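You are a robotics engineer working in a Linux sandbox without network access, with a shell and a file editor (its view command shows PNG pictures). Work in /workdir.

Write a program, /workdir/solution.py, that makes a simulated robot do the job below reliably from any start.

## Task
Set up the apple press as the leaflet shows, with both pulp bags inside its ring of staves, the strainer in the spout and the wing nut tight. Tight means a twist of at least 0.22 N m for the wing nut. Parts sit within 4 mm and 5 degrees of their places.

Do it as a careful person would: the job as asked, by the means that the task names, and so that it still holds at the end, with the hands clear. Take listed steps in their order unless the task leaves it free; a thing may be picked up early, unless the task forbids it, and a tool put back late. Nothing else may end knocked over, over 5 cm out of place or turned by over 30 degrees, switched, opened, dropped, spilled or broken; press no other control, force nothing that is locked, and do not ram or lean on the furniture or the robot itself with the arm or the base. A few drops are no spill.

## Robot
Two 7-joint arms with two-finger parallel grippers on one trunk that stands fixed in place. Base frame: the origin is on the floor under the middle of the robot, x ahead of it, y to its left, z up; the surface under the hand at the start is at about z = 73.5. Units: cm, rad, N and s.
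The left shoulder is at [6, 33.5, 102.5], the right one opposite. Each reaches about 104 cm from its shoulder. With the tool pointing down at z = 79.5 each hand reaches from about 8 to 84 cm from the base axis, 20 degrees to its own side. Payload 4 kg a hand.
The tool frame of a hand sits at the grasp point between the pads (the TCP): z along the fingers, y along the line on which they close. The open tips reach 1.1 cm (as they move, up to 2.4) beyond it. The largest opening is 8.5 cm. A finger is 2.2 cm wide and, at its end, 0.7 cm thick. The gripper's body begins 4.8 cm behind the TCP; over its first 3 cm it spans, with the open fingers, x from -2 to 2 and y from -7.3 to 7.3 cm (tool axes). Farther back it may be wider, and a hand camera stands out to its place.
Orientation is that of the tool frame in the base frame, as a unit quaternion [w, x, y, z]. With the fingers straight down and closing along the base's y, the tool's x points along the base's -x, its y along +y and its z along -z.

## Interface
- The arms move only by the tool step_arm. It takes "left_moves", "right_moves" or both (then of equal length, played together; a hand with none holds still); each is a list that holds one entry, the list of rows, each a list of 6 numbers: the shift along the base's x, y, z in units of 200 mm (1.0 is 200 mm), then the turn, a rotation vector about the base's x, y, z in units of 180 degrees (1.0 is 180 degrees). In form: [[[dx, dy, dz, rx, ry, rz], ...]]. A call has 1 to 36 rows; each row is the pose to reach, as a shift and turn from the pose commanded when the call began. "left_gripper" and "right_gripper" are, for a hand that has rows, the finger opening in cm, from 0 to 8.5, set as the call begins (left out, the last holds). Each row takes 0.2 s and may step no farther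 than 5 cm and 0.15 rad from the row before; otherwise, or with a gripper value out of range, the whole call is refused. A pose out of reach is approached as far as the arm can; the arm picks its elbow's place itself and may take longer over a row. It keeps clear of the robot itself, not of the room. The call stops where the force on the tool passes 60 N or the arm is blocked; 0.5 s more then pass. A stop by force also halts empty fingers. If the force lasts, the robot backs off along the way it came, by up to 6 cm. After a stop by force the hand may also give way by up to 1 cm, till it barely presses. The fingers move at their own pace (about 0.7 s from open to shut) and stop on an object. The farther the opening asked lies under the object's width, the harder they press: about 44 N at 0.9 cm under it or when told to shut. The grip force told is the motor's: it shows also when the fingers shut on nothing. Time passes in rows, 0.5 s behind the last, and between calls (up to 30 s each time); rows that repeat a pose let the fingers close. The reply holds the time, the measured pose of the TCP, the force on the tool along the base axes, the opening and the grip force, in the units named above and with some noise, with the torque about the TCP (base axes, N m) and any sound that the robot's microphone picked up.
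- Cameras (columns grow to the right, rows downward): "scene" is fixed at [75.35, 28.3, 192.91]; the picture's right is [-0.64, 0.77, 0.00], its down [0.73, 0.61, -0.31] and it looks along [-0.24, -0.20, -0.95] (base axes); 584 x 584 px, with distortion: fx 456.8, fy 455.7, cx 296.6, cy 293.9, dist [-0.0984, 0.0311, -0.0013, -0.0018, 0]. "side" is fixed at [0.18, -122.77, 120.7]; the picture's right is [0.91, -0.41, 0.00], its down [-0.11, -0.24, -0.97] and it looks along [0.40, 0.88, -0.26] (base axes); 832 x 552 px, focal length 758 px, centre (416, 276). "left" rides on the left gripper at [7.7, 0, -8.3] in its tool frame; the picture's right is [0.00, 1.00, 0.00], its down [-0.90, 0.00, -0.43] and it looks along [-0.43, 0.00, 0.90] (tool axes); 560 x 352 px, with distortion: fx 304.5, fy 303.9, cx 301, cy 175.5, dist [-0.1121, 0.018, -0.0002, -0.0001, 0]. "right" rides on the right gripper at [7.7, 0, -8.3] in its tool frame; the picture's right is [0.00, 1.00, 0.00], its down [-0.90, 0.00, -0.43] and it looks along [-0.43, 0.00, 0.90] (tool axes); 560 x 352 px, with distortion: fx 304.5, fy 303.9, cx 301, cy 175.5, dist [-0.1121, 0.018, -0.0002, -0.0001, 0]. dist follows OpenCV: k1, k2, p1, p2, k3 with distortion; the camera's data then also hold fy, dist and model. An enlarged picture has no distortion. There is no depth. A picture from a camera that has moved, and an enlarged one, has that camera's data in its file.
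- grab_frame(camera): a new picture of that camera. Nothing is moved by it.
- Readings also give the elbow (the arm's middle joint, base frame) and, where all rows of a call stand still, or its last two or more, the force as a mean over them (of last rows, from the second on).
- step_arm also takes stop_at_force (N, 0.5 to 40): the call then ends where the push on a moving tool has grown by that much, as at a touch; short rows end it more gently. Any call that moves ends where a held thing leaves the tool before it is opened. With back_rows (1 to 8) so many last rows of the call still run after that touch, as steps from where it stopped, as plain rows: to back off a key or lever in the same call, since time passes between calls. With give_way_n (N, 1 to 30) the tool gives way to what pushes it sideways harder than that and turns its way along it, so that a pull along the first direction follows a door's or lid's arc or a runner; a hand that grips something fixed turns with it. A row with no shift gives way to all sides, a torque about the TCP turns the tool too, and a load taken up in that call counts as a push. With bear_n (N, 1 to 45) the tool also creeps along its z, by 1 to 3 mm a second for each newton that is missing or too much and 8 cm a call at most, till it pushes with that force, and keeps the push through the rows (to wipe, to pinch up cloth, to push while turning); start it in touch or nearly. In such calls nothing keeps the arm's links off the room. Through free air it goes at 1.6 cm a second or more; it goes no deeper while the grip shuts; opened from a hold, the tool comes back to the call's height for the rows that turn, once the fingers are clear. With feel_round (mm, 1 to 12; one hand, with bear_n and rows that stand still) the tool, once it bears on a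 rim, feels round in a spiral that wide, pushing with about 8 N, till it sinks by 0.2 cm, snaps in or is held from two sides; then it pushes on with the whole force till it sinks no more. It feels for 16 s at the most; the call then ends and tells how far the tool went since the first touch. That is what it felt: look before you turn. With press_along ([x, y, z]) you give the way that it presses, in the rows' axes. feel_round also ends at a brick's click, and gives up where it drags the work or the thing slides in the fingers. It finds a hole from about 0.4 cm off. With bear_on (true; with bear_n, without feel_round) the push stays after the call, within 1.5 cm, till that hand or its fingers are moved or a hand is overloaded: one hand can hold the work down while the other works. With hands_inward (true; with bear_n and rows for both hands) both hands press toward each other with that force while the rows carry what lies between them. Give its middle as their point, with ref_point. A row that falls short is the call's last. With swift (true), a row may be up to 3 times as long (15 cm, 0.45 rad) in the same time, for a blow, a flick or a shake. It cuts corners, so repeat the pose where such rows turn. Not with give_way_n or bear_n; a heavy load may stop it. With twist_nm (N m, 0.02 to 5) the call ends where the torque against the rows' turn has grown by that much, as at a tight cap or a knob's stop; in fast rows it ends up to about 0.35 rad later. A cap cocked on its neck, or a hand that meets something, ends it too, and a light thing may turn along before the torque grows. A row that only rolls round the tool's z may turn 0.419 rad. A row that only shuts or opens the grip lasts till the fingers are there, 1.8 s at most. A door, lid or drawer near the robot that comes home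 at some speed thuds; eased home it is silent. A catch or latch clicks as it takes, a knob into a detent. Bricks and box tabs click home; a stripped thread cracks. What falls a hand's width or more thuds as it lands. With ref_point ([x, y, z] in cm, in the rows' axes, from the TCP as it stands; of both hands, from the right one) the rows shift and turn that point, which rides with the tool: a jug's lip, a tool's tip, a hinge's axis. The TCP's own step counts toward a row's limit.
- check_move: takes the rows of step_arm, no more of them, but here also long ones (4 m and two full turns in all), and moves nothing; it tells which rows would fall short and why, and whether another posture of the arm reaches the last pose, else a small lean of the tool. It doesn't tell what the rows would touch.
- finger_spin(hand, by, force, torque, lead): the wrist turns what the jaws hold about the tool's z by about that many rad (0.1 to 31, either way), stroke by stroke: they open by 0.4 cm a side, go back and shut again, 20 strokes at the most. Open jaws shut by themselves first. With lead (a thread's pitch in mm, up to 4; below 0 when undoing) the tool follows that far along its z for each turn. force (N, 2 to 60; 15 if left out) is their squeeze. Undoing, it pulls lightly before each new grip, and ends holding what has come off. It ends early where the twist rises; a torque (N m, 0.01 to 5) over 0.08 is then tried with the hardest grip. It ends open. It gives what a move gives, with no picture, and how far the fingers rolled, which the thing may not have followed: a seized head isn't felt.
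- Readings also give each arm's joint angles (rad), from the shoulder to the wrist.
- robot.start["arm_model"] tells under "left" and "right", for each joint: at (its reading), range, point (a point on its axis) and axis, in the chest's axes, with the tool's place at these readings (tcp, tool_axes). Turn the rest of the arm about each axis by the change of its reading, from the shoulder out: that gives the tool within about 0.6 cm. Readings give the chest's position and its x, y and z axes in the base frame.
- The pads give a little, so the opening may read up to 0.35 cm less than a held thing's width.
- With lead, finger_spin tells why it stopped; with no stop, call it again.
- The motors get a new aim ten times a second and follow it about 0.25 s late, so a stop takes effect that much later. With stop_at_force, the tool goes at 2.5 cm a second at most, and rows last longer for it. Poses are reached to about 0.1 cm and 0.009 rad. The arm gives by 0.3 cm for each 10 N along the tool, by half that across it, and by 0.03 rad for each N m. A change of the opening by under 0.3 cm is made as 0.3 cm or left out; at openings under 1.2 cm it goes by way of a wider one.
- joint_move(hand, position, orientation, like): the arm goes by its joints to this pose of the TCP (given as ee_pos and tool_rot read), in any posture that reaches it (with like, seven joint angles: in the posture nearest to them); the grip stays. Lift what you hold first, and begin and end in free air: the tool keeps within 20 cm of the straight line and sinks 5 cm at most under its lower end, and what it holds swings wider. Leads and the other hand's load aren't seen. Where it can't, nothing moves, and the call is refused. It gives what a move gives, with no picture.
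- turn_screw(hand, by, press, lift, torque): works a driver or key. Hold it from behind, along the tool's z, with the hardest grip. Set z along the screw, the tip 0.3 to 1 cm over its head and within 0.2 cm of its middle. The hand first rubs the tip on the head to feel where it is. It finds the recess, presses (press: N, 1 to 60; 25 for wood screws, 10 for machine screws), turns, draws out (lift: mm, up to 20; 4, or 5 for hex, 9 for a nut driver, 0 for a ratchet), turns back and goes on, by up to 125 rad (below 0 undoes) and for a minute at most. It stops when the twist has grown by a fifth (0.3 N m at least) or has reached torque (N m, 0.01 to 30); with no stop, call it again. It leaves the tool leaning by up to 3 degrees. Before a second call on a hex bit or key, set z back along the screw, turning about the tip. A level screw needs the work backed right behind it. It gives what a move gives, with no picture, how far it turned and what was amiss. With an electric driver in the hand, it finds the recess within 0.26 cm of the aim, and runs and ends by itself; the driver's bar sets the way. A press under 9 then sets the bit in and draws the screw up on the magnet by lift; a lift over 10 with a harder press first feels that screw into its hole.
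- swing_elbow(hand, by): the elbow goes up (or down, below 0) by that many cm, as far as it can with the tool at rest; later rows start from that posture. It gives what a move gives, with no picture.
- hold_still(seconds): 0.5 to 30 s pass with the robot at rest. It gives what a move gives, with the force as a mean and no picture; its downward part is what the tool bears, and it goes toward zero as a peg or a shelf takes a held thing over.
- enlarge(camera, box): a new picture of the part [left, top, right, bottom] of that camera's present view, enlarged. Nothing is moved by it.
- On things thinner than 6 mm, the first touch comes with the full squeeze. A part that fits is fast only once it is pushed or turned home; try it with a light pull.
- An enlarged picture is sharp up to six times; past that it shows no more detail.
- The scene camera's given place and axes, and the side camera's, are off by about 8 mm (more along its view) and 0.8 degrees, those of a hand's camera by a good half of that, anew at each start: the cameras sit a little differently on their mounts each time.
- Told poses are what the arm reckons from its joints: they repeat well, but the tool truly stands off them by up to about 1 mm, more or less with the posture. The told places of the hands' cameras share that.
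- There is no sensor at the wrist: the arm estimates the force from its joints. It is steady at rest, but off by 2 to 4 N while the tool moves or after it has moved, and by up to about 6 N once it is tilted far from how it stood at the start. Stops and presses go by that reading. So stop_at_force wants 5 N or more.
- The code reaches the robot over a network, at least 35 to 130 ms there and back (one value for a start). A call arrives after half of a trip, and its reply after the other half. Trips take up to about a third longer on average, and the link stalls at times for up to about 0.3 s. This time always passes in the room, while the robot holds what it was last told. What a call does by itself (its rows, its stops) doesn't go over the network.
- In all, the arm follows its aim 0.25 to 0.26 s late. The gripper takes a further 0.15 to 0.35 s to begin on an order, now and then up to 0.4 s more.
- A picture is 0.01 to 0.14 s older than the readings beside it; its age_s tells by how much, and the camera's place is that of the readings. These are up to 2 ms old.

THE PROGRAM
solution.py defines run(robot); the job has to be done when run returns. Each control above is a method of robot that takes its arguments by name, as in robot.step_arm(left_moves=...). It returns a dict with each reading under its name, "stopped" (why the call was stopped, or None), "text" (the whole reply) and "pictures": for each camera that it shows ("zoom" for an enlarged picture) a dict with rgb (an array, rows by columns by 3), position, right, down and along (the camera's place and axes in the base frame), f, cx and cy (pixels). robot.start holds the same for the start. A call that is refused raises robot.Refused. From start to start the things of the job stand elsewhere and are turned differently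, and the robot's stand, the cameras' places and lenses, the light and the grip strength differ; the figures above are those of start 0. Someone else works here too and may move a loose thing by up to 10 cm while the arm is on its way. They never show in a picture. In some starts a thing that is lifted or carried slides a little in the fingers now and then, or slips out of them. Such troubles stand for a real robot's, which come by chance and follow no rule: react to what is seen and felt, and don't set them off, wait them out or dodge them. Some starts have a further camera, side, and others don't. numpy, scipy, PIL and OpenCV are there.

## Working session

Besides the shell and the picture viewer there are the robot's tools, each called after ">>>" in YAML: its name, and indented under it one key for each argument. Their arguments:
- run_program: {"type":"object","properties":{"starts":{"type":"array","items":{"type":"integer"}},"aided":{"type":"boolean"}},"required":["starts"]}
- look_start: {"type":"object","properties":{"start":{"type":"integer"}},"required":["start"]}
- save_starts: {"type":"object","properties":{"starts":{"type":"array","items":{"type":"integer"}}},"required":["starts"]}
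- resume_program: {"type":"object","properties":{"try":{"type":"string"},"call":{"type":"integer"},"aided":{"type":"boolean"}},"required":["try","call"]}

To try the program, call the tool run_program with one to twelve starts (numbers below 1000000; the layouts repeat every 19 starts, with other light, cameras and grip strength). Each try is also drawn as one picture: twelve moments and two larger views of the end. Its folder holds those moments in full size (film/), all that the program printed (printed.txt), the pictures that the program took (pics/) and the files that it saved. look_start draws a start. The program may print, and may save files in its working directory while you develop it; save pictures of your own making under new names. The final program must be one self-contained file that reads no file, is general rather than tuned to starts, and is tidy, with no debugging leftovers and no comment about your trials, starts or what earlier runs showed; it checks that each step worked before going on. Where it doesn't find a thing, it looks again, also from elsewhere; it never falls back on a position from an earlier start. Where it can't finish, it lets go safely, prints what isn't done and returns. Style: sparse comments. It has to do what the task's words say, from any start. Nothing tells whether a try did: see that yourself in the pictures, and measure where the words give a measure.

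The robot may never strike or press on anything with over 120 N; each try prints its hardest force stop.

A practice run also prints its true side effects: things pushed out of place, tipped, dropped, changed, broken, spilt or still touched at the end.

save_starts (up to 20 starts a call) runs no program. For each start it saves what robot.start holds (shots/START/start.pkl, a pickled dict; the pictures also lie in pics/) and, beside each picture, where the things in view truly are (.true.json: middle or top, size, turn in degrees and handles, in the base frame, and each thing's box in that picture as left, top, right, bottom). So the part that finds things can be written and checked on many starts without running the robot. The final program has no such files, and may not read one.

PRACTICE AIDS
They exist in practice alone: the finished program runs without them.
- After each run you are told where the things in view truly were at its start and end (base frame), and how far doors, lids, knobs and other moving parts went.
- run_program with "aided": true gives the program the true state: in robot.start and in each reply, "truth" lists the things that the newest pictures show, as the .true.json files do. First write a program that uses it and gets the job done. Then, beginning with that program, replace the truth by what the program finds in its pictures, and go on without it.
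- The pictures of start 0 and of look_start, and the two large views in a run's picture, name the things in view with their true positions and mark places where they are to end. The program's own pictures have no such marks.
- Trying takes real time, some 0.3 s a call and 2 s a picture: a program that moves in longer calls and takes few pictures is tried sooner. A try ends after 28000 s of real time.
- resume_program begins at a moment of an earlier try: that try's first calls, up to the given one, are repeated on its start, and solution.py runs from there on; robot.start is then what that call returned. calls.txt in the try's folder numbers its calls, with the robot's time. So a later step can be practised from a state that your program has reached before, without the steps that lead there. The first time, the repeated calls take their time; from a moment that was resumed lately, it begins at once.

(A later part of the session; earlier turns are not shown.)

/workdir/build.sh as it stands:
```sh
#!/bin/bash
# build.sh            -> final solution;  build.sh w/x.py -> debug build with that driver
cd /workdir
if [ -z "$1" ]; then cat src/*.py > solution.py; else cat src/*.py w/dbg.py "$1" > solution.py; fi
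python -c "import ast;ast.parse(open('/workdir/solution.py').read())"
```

```bash
cd /workdir; cat src/60_job.py; cat w/e11.py; cat w/dbg.py; cat w/brief2.sh
```

```text
# ---------------------------------------------------------------- moving a part

NUDGES = [(0, 0), (0, 0), (0.2, 0), (-0.2, 0), (0, 0.15), (0, -0.15)]
SLIDES = lattice(np.arange(-0.45, 1.6, 0.15), np.arange(-0.6, 0.61, 0.15), rad(np.arange(-20, 21)), [0], [0])
SKEWS = lattice(np.arange(-0.3, 0.31, 0.15), np.arange(-0.4, 0.41, 0.1), rad(np.arange(-7.5, 8, 1.5)), rad(np.arange(-12, 13, 2)), [0])
HEADINGS = rad(np.arange(0, 360, 30))
PUSH_LEANS = np.vstack([(0, 0), disc(rad(20), 8), disc(rad(40), 8)])
SWIVEL = {BAG: (4, 0), STRAINER: (6, 0), NUT: (3, 3)}

UPRIGHT, QUARTER_TURNS = np.eye(3), [rot_v((x, y, 0)) for x, y in disc(PI / 2, 4)]

# How a part may be left on the table for a new grasp, if it cannot be stood up.
RESTS = {STAVE: [LYING, LYING @ rot_z(PI / 2)], STRAINER: [LYING], NUT: [LYING], BAG: [rot_y(-PI / 2), rot_y(PI / 2)]}


class Mover(Scene):
    def __init__(self, robot):
        super().__init__(robot)
        self.plan, self.failed, self.retries = None, collections.Counter(), collections.Counter()

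    def carry(self, plan):
        self.failed[plan.arm, id(plan.grasp)] += 1
        self.take(plan)
        if plan.onward:
            self.travel(plan.arm, plan.goal.T @ inv(plan.thing.local))
            self.check_hold(plan.arm, plan.thing.surround(0), True)
            self.carry(plan.onward)
        else:
            self.set_down(plan.arm, plan.grasp, plan.goal, abs(plan.goal.T[2, 2] - plan.start.T[2, 2]) > 0.02)
            self.failed.clear()

    def take(self, plan):
        """Grips a part where it lies, or in the other hand, and lifts it clear."""
        arm, thing, grasp, site = plan[1:5]
        giver = self.partner(arm) if site.place is ALOFT else None
        thing.move(min(thing.shape.likes(thing.T), key=lambda T: norm(difference(T, site.T)[1])))
        self.travel(arm, shifted(thing.T @ grasp.tool, HOVER * site.way), grasp.before, not giver)
        if not self.confirm(thing, arm.view(thing.surround(0))):
            raise Astray(thing, "has been moved")
        tool = thing.T @ grasp.tool
        arm.move(shifted(tool, (HOVER - 1) * site.way), tool, stop_at_force=9)
        if not arm.stopped:
            arm.settle(tool, 0.08)
            arm.jaws(max(0, grasp.width - 1.5))
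        if abs(arm.gap - grasp.width) > min(0.35, 0.6 * grasp.width):
            arm.jaws(grasp.before)
            arm.move(shifted(tool, HOVER * site.way))
            raise Astray(thing, "was missed")
        centred = pos(inv(arm.T) @ tool) * [1, 0, 1]
        thing.put(arm.T @ shifted(inv(grasp.tool), centred), arm)
        arm.held, arm.held_gap = thing, arm.gap
        given, self.plan = self.plan, plan
        if giver:
            giver.held = None
            giver.loosen(given.grasp.after)
            giver.move(giver.aim @ flat(z=-12))
        arm.move(*[shifted(arm.aim, site.pull + h * UP) for h in (0.5, HOVER)], step=1.2)

    def check_hold(self, arm, points, shaken):
        """Sights the held part from two heights, so that no edge behind it misleads; returns the lower picture."""
        low = arm.aim
        arm.move(raised(low, 3))
        upper = arm.view(arm.held.surround(1))
        arm.move(low)
        view = arm.view(points)
        upper.tool = view.tool
        upper.correct(arm.cam_error)
        self.refit_held(arm, [upper, view], shaken)
        return view

    def refit_held(self, arm, views, shaken):
        """Takes note of how the held part has slid down, slid across, pitched or swivelled between the pads."""
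        thing, shape, others, closing = arm.held, arm.held.shape, self.others(arm.held), arm.T[:3, 1]
        pads, down = apply(arm.T, [0, 0, reach(arm.gap) - 0.8]), unit(closing[2] * closing - UP + 0.05 * arm.T[:3, 2])
        across, ways = np.cross(down, closing), np.zeros((5, 6))
        ways[:2, :3], ways[2:, 3:] = (down, across), (closing, down, across)
        loose = np.r_[0.4, 0.3, rad([10, *SWIVEL.get(shape, (0, 0))]) + 1e-4]
        firm = loose if shaken or shape in (BAG, STRAINER) else loose * [1, 0.2, 0.07, 0.5, 0.5]

        def likeliest(moves):
            return moves[best_of(views, shape, thing.T, [twisted(thing.T, x @ ways, pads) for x in moves], others, 0.15)] / loose

        tries = [(firm, likeliest(SKEWS) if shape is STRAINER else 0), (loose, likeliest(SLIDES))]
        tries += [(loose, [0, 0, 0, s, 0]) for s in (-1.2, 1.2) if shape is BAG]
        fits = [fit(views, shape, thing.T, others, SPANS[2:], sizes[:, None] * ways, pads, start) for sizes, start in tries]
        support = np.array([evidence(views, shape, T, others) for T in fits])
        support[0] += 0.1
        self.note("HOLD", arm, views[-1], fits, support)
        if support.max() > SURE + 0.1:
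            thing.move(fits[support.argmax()])

    def offset_of(self, site, view):
        """How far from its reckoned place the picture shows a site, or None if it does not show it."""
        landmark, holder = site.place.landmark, site.holder
        if not landmark:
            return np.zeros(3)
        others = self.others(holder)
        seen = fit([view], landmark, holder.T, others, SPANS[1:], ON_TABLE * [1, 1, 1, 1, 1, 0.01], pos(site.T))
        return pos(seen @ inv(holder.T) @ site.T) - pos(site.T) if view.support(landmark, seen, others) > SURE else None

    def lower(self, arm, site, shaken, nudge):
        """Sights the held part over a site and lowers it by feel; returns how far it stays above."""
        thing, place, goal = arm.held, site.place, raised(site.T, site.slack)
        view = self.check_hold(arm, np.vstack([thing.surround(0), pos(site.T) + stack((disc(3.5, 8), place.depth))]), shaken)
        offset = self.offset_of(site, view)
        if offset is None:
            offset, view, holder, others = np.zeros(3), arm.view(), site.holder, self.others(site.holder)
            if holder not in self.lost and len(view.edges(holder.shape, holder.T, others)) > 150 and not self.confirm(holder, view):
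                raise Astray(holder, "has been moved")
        tool = shifted(goal @ inv(thing.local), offset + rot_z(yaw_of(arm.T)) @ [*nudge, 0])
        entry = raised(tool, max(place.depth - site.slack, 0) + 0.6)
        arm.move(*[shifted(entry, site.pull + h * UP) for h in (site.rise - place.depth - 0.6, 0)], entry, stop_at_force=9)
        if not arm.stopped:
            arm.settle(entry)
            arm.move(raised(tool, -0.7), step=(place.depth + 1.3) / 28, stop_at_force=place.push)
        self.note("LOWERED", arm, site, offset)
        return thing.T[2, 3] - goal[2, 3]

    def set_down(self, arm, grasp, site, shaken, anyhow=False):
        """Brings the held part into a site, lets go and looks whether it stays."""
        thing, depth = arm.held, site.place.depth - site.slack
        above = shifted(site.T, site.pull + (site.slack + site.rise) * UP)
        self.travel(arm, above @ inv(thing.local))
        for attempt, nudge in enumerate(NUDGES):
            short = self.lower(arm, site, shaken or attempt > 0, nudge)
            borne, home = short > -0.55 - site.slack, short < min(0.6, 0.45 * depth) or attempt > 0 and short < depth - 0.9
            if borne and home or attempt > 0 and anyhow:
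                break
            arm.move(raised(arm.aim, site.rise - short), step=1.2)
        else:
            raise Astray(site.holder or self.pan, "does not take the %s" % thing.shape.name)
        arm.let_go().put(site.T, site.holder, site.holder and site.place)
        arm.loosen(grasp.after)
        arm.move(shifted(arm.aim, HOVER * site.way), step=1.2)
        view = arm.view(thing.surround(2))
        if not (self.confirm(thing, view, need=0.6) or self.inspect(thing)):
            raise Astray(thing, "did not stay in its place")
        offset = self.offset_of(site, view)
        miss = misfit(thing.T if offset is None else shifted(thing.T, -offset), site) if site.holder else 0
        if thing.shape is BAG and miss > 0.8:
            self.retries[thing] += 1
            if self.retries[thing] < 3 + 3 * (miss > 1) and self.plan_for(thing, goals_of(BAG, [site], self.others(thing))):
                thing.put(thing.T)
        elif miss > 1:
            raise Astray(thing, "does not sit right")

    def put_back(self):
        """Sets the held part down where it came from, or on a free spot if it came from the other hand."""
        arm, thing, grasp, site = self.plan[1:5]
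        if site.place is ALOFT:
            site = best_site(arm, grasp, grasp.after, self.rests(thing, [UPRIGHT]), self.others(thing), np.inf)[1]
        if not site:
            raise Hopeless("there is no room to set the %s down" % thing.shape.name)
        self.set_down(arm, grasp, site._replace(rise=shaft(thing.shape, shifted(site.T, site.pull), self.others(thing))), True, True)

    def holds(self, shape, arms):
        return [(arm, grasp, grasp.cost + 0.3 * (arm in self.parked) + 1.5 * self.failed[arm, id(grasp)])
                for grasp in GRASPS[shape] for arm in arms]

    def plan_for(self, thing, goals, T=None):
        """The best plan for a part as it lies, or as it would at T."""
        starts = starts_of(thing if T is None else Thing(thing.shape, T), self.pan)
        return plan_move(self.holds(thing.shape, self.arms), thing, starts, goals, self.others(thing))

    def rests(self, thing, turns):
        """Sites on free spots of the table for a part turned in one of these ways."""
        poses = [flat(*spot, yaw) @ pose(R=R) for spot in self.free_spots(thing) for yaw in HEADINGS for R in turns]
        return goals_of(thing.shape, [Site(raised(T, -thing.shape.foot(T))) for T in poses], self.others(thing))

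    def relay(self, thing, goals, turn=UPRIGHT):
        """The best plan by which one hand holds a part in the air, turned so, and the other takes it on to a goal."""
        shape, others, starts, plans = thing.shape, self.others(thing), starts_of(thing, self.pan), []
        spots = [(xy, z, abs(xy[1]) / 30 + z / 15 + 2 * (norm(xy - pos(self.pan.T)[:2]) < 16))
                 for xy in grid((49, 0), 16, 8) if self.inland(xy) > 2 for z in (15, 26)]
        stops = [Site(flat(*xy, TABLE + z, yaw) @ pose(R=turn), place=ALOFT, cost=cost) for xy, z, cost in spots for yaw in HEADINGS]
        stops = goals_of(shape, [stop for stop in stops if clearance(shape, stop.T, others, 6) >= 6], others)
        for arm, grasp, cost in self.holds(shape, self.arms):
            from_own_side = [stop for stop in stops if stop.T[1, :3] @ grasp.tool[:3, 2] * arm.sign < -0.6]
            plans.append(plan_move([(arm, grasp, cost)], thing, starts, from_own_side, others))
        best = None
        for plan in sorted(filter(None, plans), key=lambda plan: plan.cost):
            if not best or plan.cost + 2 < best.cost:
                hand = Thing(hand_shape(plan.grasp.after + 1), plan.goal.T @ plan.grasp.tool)
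                aloft = [Site(T, place=ALOFT) for T in shape.likes(plan.goal.T)]
                onward = plan_move(self.holds(shape, [self.partner(plan.arm)]), thing, aloft, goals, others + [hand])
                if onward and (not best or plan.cost + onward.cost < best.cost):
                    best = plan._replace(cost=plan.cost + onward.cost, onward=onward)
        return best

    def stopover(self, thing, stops, goals):
        """The best plan that brings a part to a stop from which it can be taken on to a goal."""
        for _ in range(12):
            plan = self.plan_for(thing, stops)
            if not plan or self.plan_for(thing, goals, plan.goal.T):
                return plan
            stops = [stop for stop in stops if not any(np.allclose(T, stop.T) for T in thing.shape.likes(plan.goal.T))]
        return None

    def detours(self, thing, goals):
        """Plans that bring a part nearer to its goals: stood up elsewhere, handed over, or laid where there is room."""
        shape = thing.shape
        standing = goals_of(shape, self.sites(shape, RACK, TRAY), self.others(thing))
        if shape not in (STAVE, STRAINER):
            standing += self.rests(thing, [UPRIGHT])
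        yield self.stopover(thing, standing, goals) or self.relay(thing, goals)
        if not thing.holder:
            lying = self.rests(thing, RESTS.get(shape, []))
            yield from (self.relay(thing, goals, turn) for turn in QUARTER_TURNS)
            yield self.relay(thing, standing) or self.stopover(thing, lying, goals + standing)
            yield self.plan_for(thing, standing) or self.plan_for(thing, lying)

    def plan_next(self, shape, seats):
        """The best way to bring on a part of this shape: strays first, far seats and far staves before near ones."""
        parts = sorted((t for t in self.every(shape) if t.holder is not self.pan), key=lambda t: -self.strain(t.middle))
        seats = sorted(seats, key=lambda seat: -self.strain(pos(seat.T)))
        for group in ([t for t in parts if not t.holder], [t for t in parts if t.holder]):
            strays = [t for t in self.inside(None) if t not in group and t is not self.pan]
            free = [seat for seat in seats if group and clearance(shape, seat.T, strays, 0.2) > 0.1]
            goals = goals_of(shape, [seat._replace(cost=min(1.5 * k, 3)) for k, seat in enumerate(free)], self.others(*group[:1]))
            plans = {}
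            for thing in group:
                source = thing.holder or thing
                plans[source] = plans.get(source) or self.plan_for(thing, goals)
            plan = min(filter(None, plans.values()), key=lambda plan: plan.cost, default=None)
            plan = plan or next((plan for thing in group for plan in self.detours(thing, goals) if plan), None)
            if plan:
                return plan
        return None

    def shoves(self, thing):
        """Strokes of shut fingers that push a part over the table toward more room, the most useful first."""
        shape, others, hand, pushes = thing.shape, self.others(thing), hand_shape(0), []

        def room(shift):
            return clearance(shape, shifted(thing.T, shift), others, 9)

        touch = min(room(0 * UP), 0) - 0.15
        level = min(0.25 * (thing.middle[2] - TABLE) + 0.08, 0.6) - 0.06 * min(self.retries[thing], 2)
        for way in np.c_[disc(1, 24), np.zeros(24)]:
            free = itertools.takewhile(lambda s: room(s * way) > touch and self.inland(thing.middle + s * way)
                                       > min(self.inland(thing.middle), 0) - 2, range(1, 11))
            pushes += [(room(s * way + 3 * UP) - room(3 * UP) + 0.15 * s, s, way) for s in free if s in (2, 4, 7, 10)]
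        for _, length, way in sorted((push for push in pushes if push[0] > 0), key=lambda push: -push[0]):
            for lean, yaw, arm in itertools.product(PUSH_LEANS, np.arctan2(way[1], way[0]) + rad([90, -90, 0, 180]), self.arms):
                T = pose(thing.middle, rot_v((*lean, 0)) @ hand_rot(yaw)) @ flat(z=-reach(0))
                T = raised(T, level - hand.foot(T))
                while clearance(hand, T, [thing], 0.5) < 0.5:
< truncated lines 250-284 >
...""
        tips = pos(self.pan.T) + height * UP
        T = pose(tips + reach(KEY_GAP) * UP, hand_rot(yaw))
        return turned(T, lean * unit(np.cross(UP, arm.shoulder - tips)), tips + 0.7 * UP)

    def best_key(self):
        """The arm, lean and middle heading at which the wrist turns most freely over the spindle."""
        options = []
        for arm, lean, yaw in itertools.product(self.arms, rad([0, 4, 8, 12]), rad(np.arange(0, 360, 10))):
            q, cost = arm.solve(self.key(arm, lean, yaw, SPINDLE_TOP + 4.5))
            if q is not None:
                options.append((cost + 6 * lean + abs(q[6]) + 0.3 * (arm in self.parked), arm, lean, yaw))
        if not options:
            raise Hopeless("the wing nut is out of reach")
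        return min(options, key=lambda o: o[0])[1:]

    def watch_nut(self, nut, arm):
        """The nut's height on the spindle from a picture; its turn is noted too."""
        view, others = arm.view(apply(nut.T, NUT.cloud * [1, 4, 1])), self.others(nut)
        T = flat(*pos(self.pan.T)[:2], nut.T[2, 3], yaw_of(nut.T))
        poses = [T @ flat(z=z, yaw=a) for a in rad(np.arange(-30, 31, 1.5)) for z in (-0.3, -0.1, 0.1)]
        T = fit([view], NUT, poses[best_of([view], NUT, T, poses, others, 0.2)], others, freedom=FREE[[2, 5]])
        if view.support(NUT, fit([view], NUT, T, others), others) < SURE:
            raise Astray(nut, "has left the spindle")
        nut.move(T)
        return float(np.clip(T[2, 3] - TABLE, NUT_SEAT, SPINDLE_TOP))

    def tighten(self):
        """Runs the wing nut down with a finger behind each wing, half a turn a stroke."""
        nut = self.every(NUT)[0]
        arm, lean, heading = self.best_key()
        end, height = heading - rad(95), SPINDLE_TOP - 0.32
        key = functools.partial(self.key, arm, lean)

        def roll(start, stop, level, step):
            return [key(yaw, level) for yaw in np.linspace(start, stop, int(abs(stop - start) / step) + 2)[1:]]

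        def twist_at(yaw):
            arm.play([key(yaw, height + 1.4)] * 4)
            return -arm.torque @ arm.T[:3, 2]

        self.travel(arm, key(heading, height + 4.4), KEY_GAP)
        for _ in range(24):
            height = self.watch_nut(nut, arm)
            start = end + rad(50) + (yaw_of(nut.T) - rad(32) - end - rad(50)) % PI
            arm.move(key(heading, height + 4.4))
            arm.play(roll(heading, start, height + 4.4, 0.35))
            arm.move(key(start, height + 1.4), stop_at_force=8)
            heading = start
            if not arm.stopped:
                arm.play(roll(start, end, height + 1.4, 0.25) + [key(end, height + 1.4)], twist_nm=0.3)
                heading = end + wrap(-difference(key(end, 0), arm.T)[1] @ arm.T[:3, 2] - 2) + 2
                nut.move(flat(*pos(nut.T), min(heading + rad(55), start + rad(32))))
            tight = False
            if arm.stopped and heading != start:
                arm.move(key(heading + rad(14), height + 1.4))
                free = np.mean([twist_at(heading + rad(a)) for a in (11, 9)])
                for heading in heading + rad(np.arange(6, -30, -1.5)):
                    tight = twist_at(heading) - free > TWIST
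                    if tight:
                        break
                nut.move(flat(*pos(nut.T), heading + rad(57)))
            heading += rad(12)
            for _ in range(2):
                arm.move(key(heading, height + 1.4), key(heading, height + 4.4))
                if not arm.stopped:
                    break
            if tight:
                if self.watch_nut(nut, arm) > NUT_SEAT + 0.5:
                    raise Hopeless("the wing nut binds before it is down")
                self.tight = True
                return
        raise Hopeless("the wing nut does not get tight")

    def review(self):
        """A last look at the parts that could have shifted unseen."""
        for thing in self.every(STRAINER) + self.every(HOOP):
            site = Site(self.pan.T @ thing.place.local, self.pan, thing.place)
            if not (self.inspect(thing) and misfit(thing.T, site) < 1 or self.examine(thing) > SURE and thing.holder):
                raise Astray(thing, "has shifted")
        self.done = True

    def advance(self):
        """Does whatever is needed next."""
        if self.outline is None:
            self.take_stock()
        elif self.left.held or self.right.held:
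            self.put_back()
        elif self.lost:
            self.locate(self.lost[0])
            del self.lost[0]
        else:
            shape = next((shape for shape in ORDER if self.sites(shape, PAN)), None)
            plan = shape and self.plan_next(shape, self.sites(shape, PAN))
            if plan:
                self.carry(plan)
            elif shape:
                self.shove(shape)
            elif not self.tight:
                self.tighten()
            else:
                self.review()

    def work(self):
        for _ in range(MOST_STEPS):
            try:
                self.advance()
            except self.troubles as trouble:
                print("Trouble:", trouble)
                if isinstance(trouble, Astray) and trouble.thing not in self.lost:
                    self.lost.append(trouble.thing)
            if self.done:
                return
        raise Hopeless("too much has gone wrong")

    def withdraw(self):
        """Sets down what is still held, at its source or else right below, and takes the hands clear."""
        with contextlib.suppress(*self.troubles):
            if self.left.held or self.right.held:
                self.put_back()
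        for arm in self.arms:
            with contextlib.suppress(*self.troubles):
                if arm.held:
                    arm.move(raised(arm.aim, -arm.held.shape.foot(arm.held.T) - 0.5), stop_at_force=8)
                    arm.let_go()
                    arm.loosen(self.plan.grasp.after)
                    arm.move(raised(arm.aim, HOVER))
        for arm in self.arms:
            with contextlib.suppress(*self.troubles):
                self.park(arm)

    def undone(self):
        seated = [t.place for t in self.others() if t.holder is self.pan]
        empty = collections.Counter(place.shape.name for place in PLACES[PAN] if not any(place is p for p in seated))
        return ["%d x %s not in place" % (n, name) for name, n in empty.items()] + ["wing nut not tight"] * (not self.tight)


def run(robot):
    job = Job(robot)
    try:
        job.work()
    except (Hopeless, *job.troubles) as failure:
        print("Stopped:", failure)
    job.withdraw()
    print("Not done: " + "; ".join(job.undone()) if job.undone() else "The press is set up and its wing nut is tight.")
def run(robot): guarded(lambda: finish(Job(Tap(robot))))

import pickle, time as _time
np.set_printoptions(precision=2,suppress=True,linewidth=170)
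LOG=open('log.txt','w'); PICS=[]; NCALL=[0]
def log(*a): print('[%d]'%NCALL[0],*a,file=LOG,flush=True)
def fmt(T):
    return '(%.2f %.2f %.2f y%.1f t%.1f)'%(*pos(T),np.degrees(yaw_of(T)),np.degrees(np.arccos(min(1,abs(T[2,2])))))
class Tap:
    def __init__(s,r): s.r=r; s.start=r.start; s.Refused=r.Refused
    def __getattr__(s,n):
        def call(**k):
            NCALL[0]+=1
            try: out=getattr(s.r,n)(**k)
            except Exception as e:
                log(n,'REFUSED',e); NCALL[0]-=1; raise
            if n not in('enlarge','grab_frame'):
                side=k.get('hand') or ('left' if 'left_moves' in k else 'right')
                extra=[l for l in out['text'].split('\n') if l and not l.startswith(('left_','right_','chest','time_s','left joints','right joints'))]
                o={a:(round(b,2) if isinstance(b,float) else b) for a,b in k.items() if a not in('hand','position','orientation','like') and 'moves' not in a}
                log(' ',n[:4],side[0],len(k[side+'_moves'][0]) if side+'_moves' in k else '',o or '','t%.0f'%out['time_s'],np.array(out[side+'_ee_pos']),'g',out[side+'_finger_gap'],'F',np.round(out[side+'_force'],1),'M',np.array(out[side+'_torque']),'q',np.round(out[side+'_joint angles'],1),out['stopped'] or '',extra or '')
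            return out
        return call
_vinit=View.__init__
def _init(self,picture,tcp,gap,error,margin):
    _vinit(self,picture,tcp,gap,error,margin); self.id=len(PICS); p=dict(picture); p['rgb']=cv2.imencode('.jpg',np.ascontiguousarray(p['rgb']),[1,97])[1]; p.update(tp=np.array(tcp),gap=gap,err=error.copy(),margin=margin,call=NCALL[0]); PICS.append(p)
View.__init__=_init
FITS=[]; QUIET=[False]
_fit=fit
def nameof(sh): return ([n for n,v in globals().items() if v is sh]+['SPINDLE'])[0]
def fit(views,shape,T,things=(),*a,**k):
    T1=_fit(views,shape,T,things,*a,**k)
    if QUIET[0]: return T1
    sup=views[0].support(shape,T1,things)
    d=difference(T,T1); log('fit',shape.name,'pics',[v.id for v in views],fmt(T1),'moved',d[0],np.degrees(d[1]),'sup %.2f'%sup)
    FITS.append(dict(pics=[v.id for v in views],shape=nameof(shape),T0=T,T=T1,share=sup,things=[(nameof(t.shape),t.T) for t in things],uv=[v.project(v.edges(shape,T1,things)[:,:3]) for v in views]))
    return T1
_search=search
def search(views,shape,*a,**k):
    r=_search(views,shape,*a,**k); log('search',shape.name,[v.id for v in views][:2],[('%.2f'%s,fmt(T)) for s,T in r]); return r
EXTRA={}
def dump(): pickle.dump(dict(pics=PICS,fits=FITS,extra=EXTRA),open('out.pkl','wb'))
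SIDE={}
def side(robot,name,P,half=8,cam='side'):
    try: c=SIDE.get(cam) or robot.start['pictures'].get(cam) or robot.grab_frame(camera=cam)['pictures'][cam]; SIDE[cam]=c
    except Exception: return
    d=np.array(P)-c['position']; z=d@c['along']; u=c['cx']+c['f']*(d@c['right'])/z; v=c['cy']+c['f']*(d@c['down'])/z; h=half*c['f']/z
    H,W=c['rgb'].shape[:2]; w=h*W/H
    u=np.clip(u,w,W-w); v=np.clip(v,h,H-h)
    p=robot.enlarge(camera=cam,box=[float(u-w),float(v-h),float(u+w),float(v+h)])['pictures']['zoom']; cv2.imwrite('side_'+name+'.png',p['rgb'][:,:,::-1])
def state(j):
    names={v:n for n,v in globals().items() if isinstance(v,Shape)}
    idx=lambda h: None if h is None else h.side if isinstance(h,Arm) else j.things.index(h)
    pl=lambda t: None if t.place is None else [p is t.place for p in PLACES[t.holder.shape]].index(True)
    return dict(things=[(names[t.shape],t.local,idx(t.holder),pl(t)) for t in j.things],err={a.side:a.cam_error for a in j.arms},parked=[a.side for a in j.parked],
        lost=[j.things.index(t) for t in j.lost],outline=j.outline,
        model=j.model,lens={a.side:{k:a.lens[k] for k in('f','cx','cy')} for a in j.arms})
def mark(j,name):
    EXTRA.setdefault('marks',{})[name]=(NCALL[0],state(j)); log('MARK',name)
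def load_state(j,st):
    arms={a.side:a for a in j.arms}
    j.things=[Thing(globals().get(nm,STAVE),loc) for nm,loc,h,p in st['things']]
    for t,(nm,loc,h,p) in zip(j.things,st['things']):
        t.holder=None if h is None else arms[h] if isinstance(h,str) else j.things[h]
        if p is not None: t.place=PLACES[t.holder.shape][p]
        if isinstance(h,str): arms[h].held=t
    for s,a in arms.items(): a.cam_error=st['err'][s]; a.calibrated=True
    j.parked={arms[s] for s in st['parked']}; j.pan=j.things[0]; j.lost=[j.things[i] for i in st['lost']]; j.outline=st['outline']
def restore(robot,blob):
    import base64
    n,st=pickle.loads(base64.b64decode(blob)); NCALL[0]=n
    tap=Tap(robot); tap.start=dict(robot.start); tap.start['arm_model']=st['model']
    tap.start['pictures']={s:dict(l,rgb=np.zeros((352,560,3))) for s,l in st['lens'].items()}
    if 'left_ee_pos' not in tap.start: tap.start.update({k:v for k,v in robot.hold_still(seconds=.5).items() if k!='pictures'}); NCALL[0]+=1
    j=Job(tap); load_state(j,st)
    return j
_jinit=Job.__init__
JOB=[None]
def jinit(self,robot): _jinit(self,robot); self.model=robot.start['arm_model']; self.robot=robot; JOB[0]=self
Job.__init__=jinit
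def note(self,what,arm,*a):
    t=arm.held
    if what=='HOLD':
        view,fits,sup=a
        def rel(T):
            p=apply(arm.T,[0,0,reach(arm.gap)-.8]); M=T@inv(t.T); d=apply(M,p)-p; r=np.degrees(log_r(M[:3,:3]))
            return '(dz%.2f x%.2f p%.1f y%.1f)'%(d[2],d@np.cross(-UP,arm.T[:3,1]),r@arm.T[:3,1],r[2])
        log('HOLD',t.shape.name,'pic',view.id,np.array(sup),rel(fits[0]),'SLID'+rel(fits[sup.argmax()]) if sup.argmax() else '')
    else: log(what,t.shape.name,'short %.2f'%(t.T[2,3]-a[0].T[2,3]-a[0].slack),'offset',a[1])
Mover.note=note
def where(s): return (getattr(getattr(s.holder,'shape',0),'name','hand') if s.holder else 'air' if s.place is ALOFT else 'table')
_carry=Mover.carry
def carry(self,p):
    if p.start.place is not ALOFT: mark(self,'c%d'%NCALL[0])
    log('PLAN',p.thing.shape.name,p.arm.side,'cost %.1f'%p.cost,'w',p.grasp.width,'g',[g is p.grasp for g in GRASPS[p.thing.shape]].index(True),where(p.start),fmt(p.start.T@p.grasp.tool),'pull',p.start.pull[:2],'->',where(p.goal),fmt(p.goal.T@p.grasp.tool),'slack',p.goal.slack); _carry(self,p)
Mover.carry=carry
_locate=Scene.locate
def locate(self,t):
    mark(self,'l%d'%NCALL[0]); log('LOCATE',t.shape.name,fmt(t.T)); _locate(self,t); log('LOCATED',t.shape.name,fmt(t.T),t.middle,where(t))
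Scene.locate=locate
_ff=fit_freely
def fit_freely(views,shape,T,things):
    QUIET[0]=True
    try: r=_ff(views,shape,T,things)
    finally: QUIET[0]=False
    log('free',shape.name,[v.id for v in views],'%.2f'%r[0],apply(r[1],shape.middle),'tilt %.0f'%np.degrees(tilt_of(r[1])))
    FITS.append(dict(pics=[v.id for v in views],shape=nameof(shape),T0=T,T=r[1],share=r[0],free=True,things=[(nameof(t.shape),t.T) for t in things],uv=[v.project(v.edges(shape,r[1],things)[:,:3]) for v in views]))
    return r
import builtins,traceback
NP=[0]
def print(*a,**k):
    if k.get('file'): return builtins.print(*a,**k)
    log('PRINT',*a); NP[0]+=1
    if NP[0]<12 or 'Trouble' not in str(a[0]): builtins.print('[%d]'%NCALL[0],str(' '.join(map(str,a)))[:110])
_run=run
def guarded(f,*a):
    t0=_time.process_time()
    try: f(*a)
    except Exception as e: log('FAILED',traceback.format_exc()); print('FAILED',repr(e)[:150])
    finally: log('cpu',_time.process_time()-t0); dump()
def finish(j):
    try: j.work()
    except (Hopeless,*j.troubles) as e: print('Stopped:',e)
    j.withdraw(); print(j.undone() or 'done'); side(j.robot,'end',pos(j.pan.T)+11*UP,12)
#!/bin/bash
# only the parts of the log round troubles
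grep -E "PLAN|PRINT|DROP|LOCATED|TRUTH|FAILED" /workdir/runs/$1*/log.txt | grep -v "Trouble.*dropped" | awk '/PLAN/{ if(p||/table.*->.*(table|air|rack|tray)|air/){print} if(/-> pan/&&p==1)p=0; next} {print; p=1}' | sed -e "/DROP/s/(\([^y]*\)y.*/\1/" -e 's/pull \[0. 0.\] //; s/ slack 0$//; s/PRINT Trouble: the /!/; s/PLAN //; s/pulp bag/bag/; s/wing nut/nut/; s/ cost / c/; s/\([0-9]\.[0-9]\)[0-9]*/\1/g; s/\(LOCATED [a-z]* \)([^t]*\(t[0-9.]*\))/\1\2/; s/TRUTH.*err/err/; s/([^t)]*t\([0-9]*\)[^)]*)/\1/g' | awk '/ err /{printf " err %s",$NF; next} /DROP/{printf "\n%s",$0; next} {printf " | %s",$0}' | cut -c1-${2:-600}; echo
```

```bash
cd /workdir; sed -n 246,288p src/60_job.py
```

```text
            for lean, yaw, arm in itertools.product(PUSH_LEANS, np.arctan2(way[1], way[0]) + rad([90, -90, 0, 180]), self.arms):
                T = pose(thing.middle, rot_v((*lean, 0)) @ hand_rot(yaw)) @ flat(z=-reach(0))
                T = raised(T, level - hand.foot(T))
                while clearance(hand, T, [thing], 0.5) < 0.5:
                    T = shifted(T, -0.25 * way)
                end = shifted(T, (length + 0.5) * way)
                stroke = [T @ flat(z=-8), T, end, shifted(end, -way), shifted(end, -way) @ flat(z=-8)]
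                if (all(arm.solve(P)[1] < 2 for P in stroke) and clearance(hand, stroke[0], [thing], 0.5) >= 0.5
                        and all(clearance(hand, P, others, 0.3) >= 0.3 for P in between(stroke, 1.5, 1))):
                    yield arm, stroke, length * way

    def shove(self, shape):
        """Frees a stray part that no hand can take where it lies."""
        for thing in self.inside(None):
            if thing.shape is shape and shape.foot(thing.T) < 0.4:
                for arm, stroke, shift in self.shoves(thing):
                    self.travel(arm, stroke[0], 0.01)
                    arm.move(*stroke[1:3], stop_at_force=10)
                    arm.move(*[shifted(P, pos(arm.T - stroke[2])) for P in stroke[3:]])
                    thing.move(shifted(thing.T, shift))
                    self.retries[thing] += 1
                    raise Astray(thing, "had to be pushed free")
        raise Hopeless("there is no way to bring the %s to its place" % shape.name)


# ---------------------------------------------------------------- the job

ORDER = (STRAINER, BAG, STAVE, HOOP, PLATE, BLOCK, WASHER, NUT)
NUT_SEAT, KEY_GAP, TWIST = 18.33, 4.6, 0.45
MOST_STEPS = 80


class Job(Mover):
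    def __init__(self, robot):
        super().__init__(robot)
        self.tight, self.done, self.troubles = False, False, (Trouble, robot.Refused)

    def key(self, arm, lean, yaw, height):
        """The hand over the spindle with its open finger tips at a height."""
        tips = pos(self.pan.T) + height * UP
        T = pose(tips + reach(KEY_GAP) * UP, hand_rot(yaw))
        return turned(T, lean * unit(np.cross(UP, arm.shoulder - tips)), tips + 0.7 * UP)
```

```bash
cd /workdir; cp -r src src_v6; ./build.sh w/e11.py
```

```text
(no output)
```

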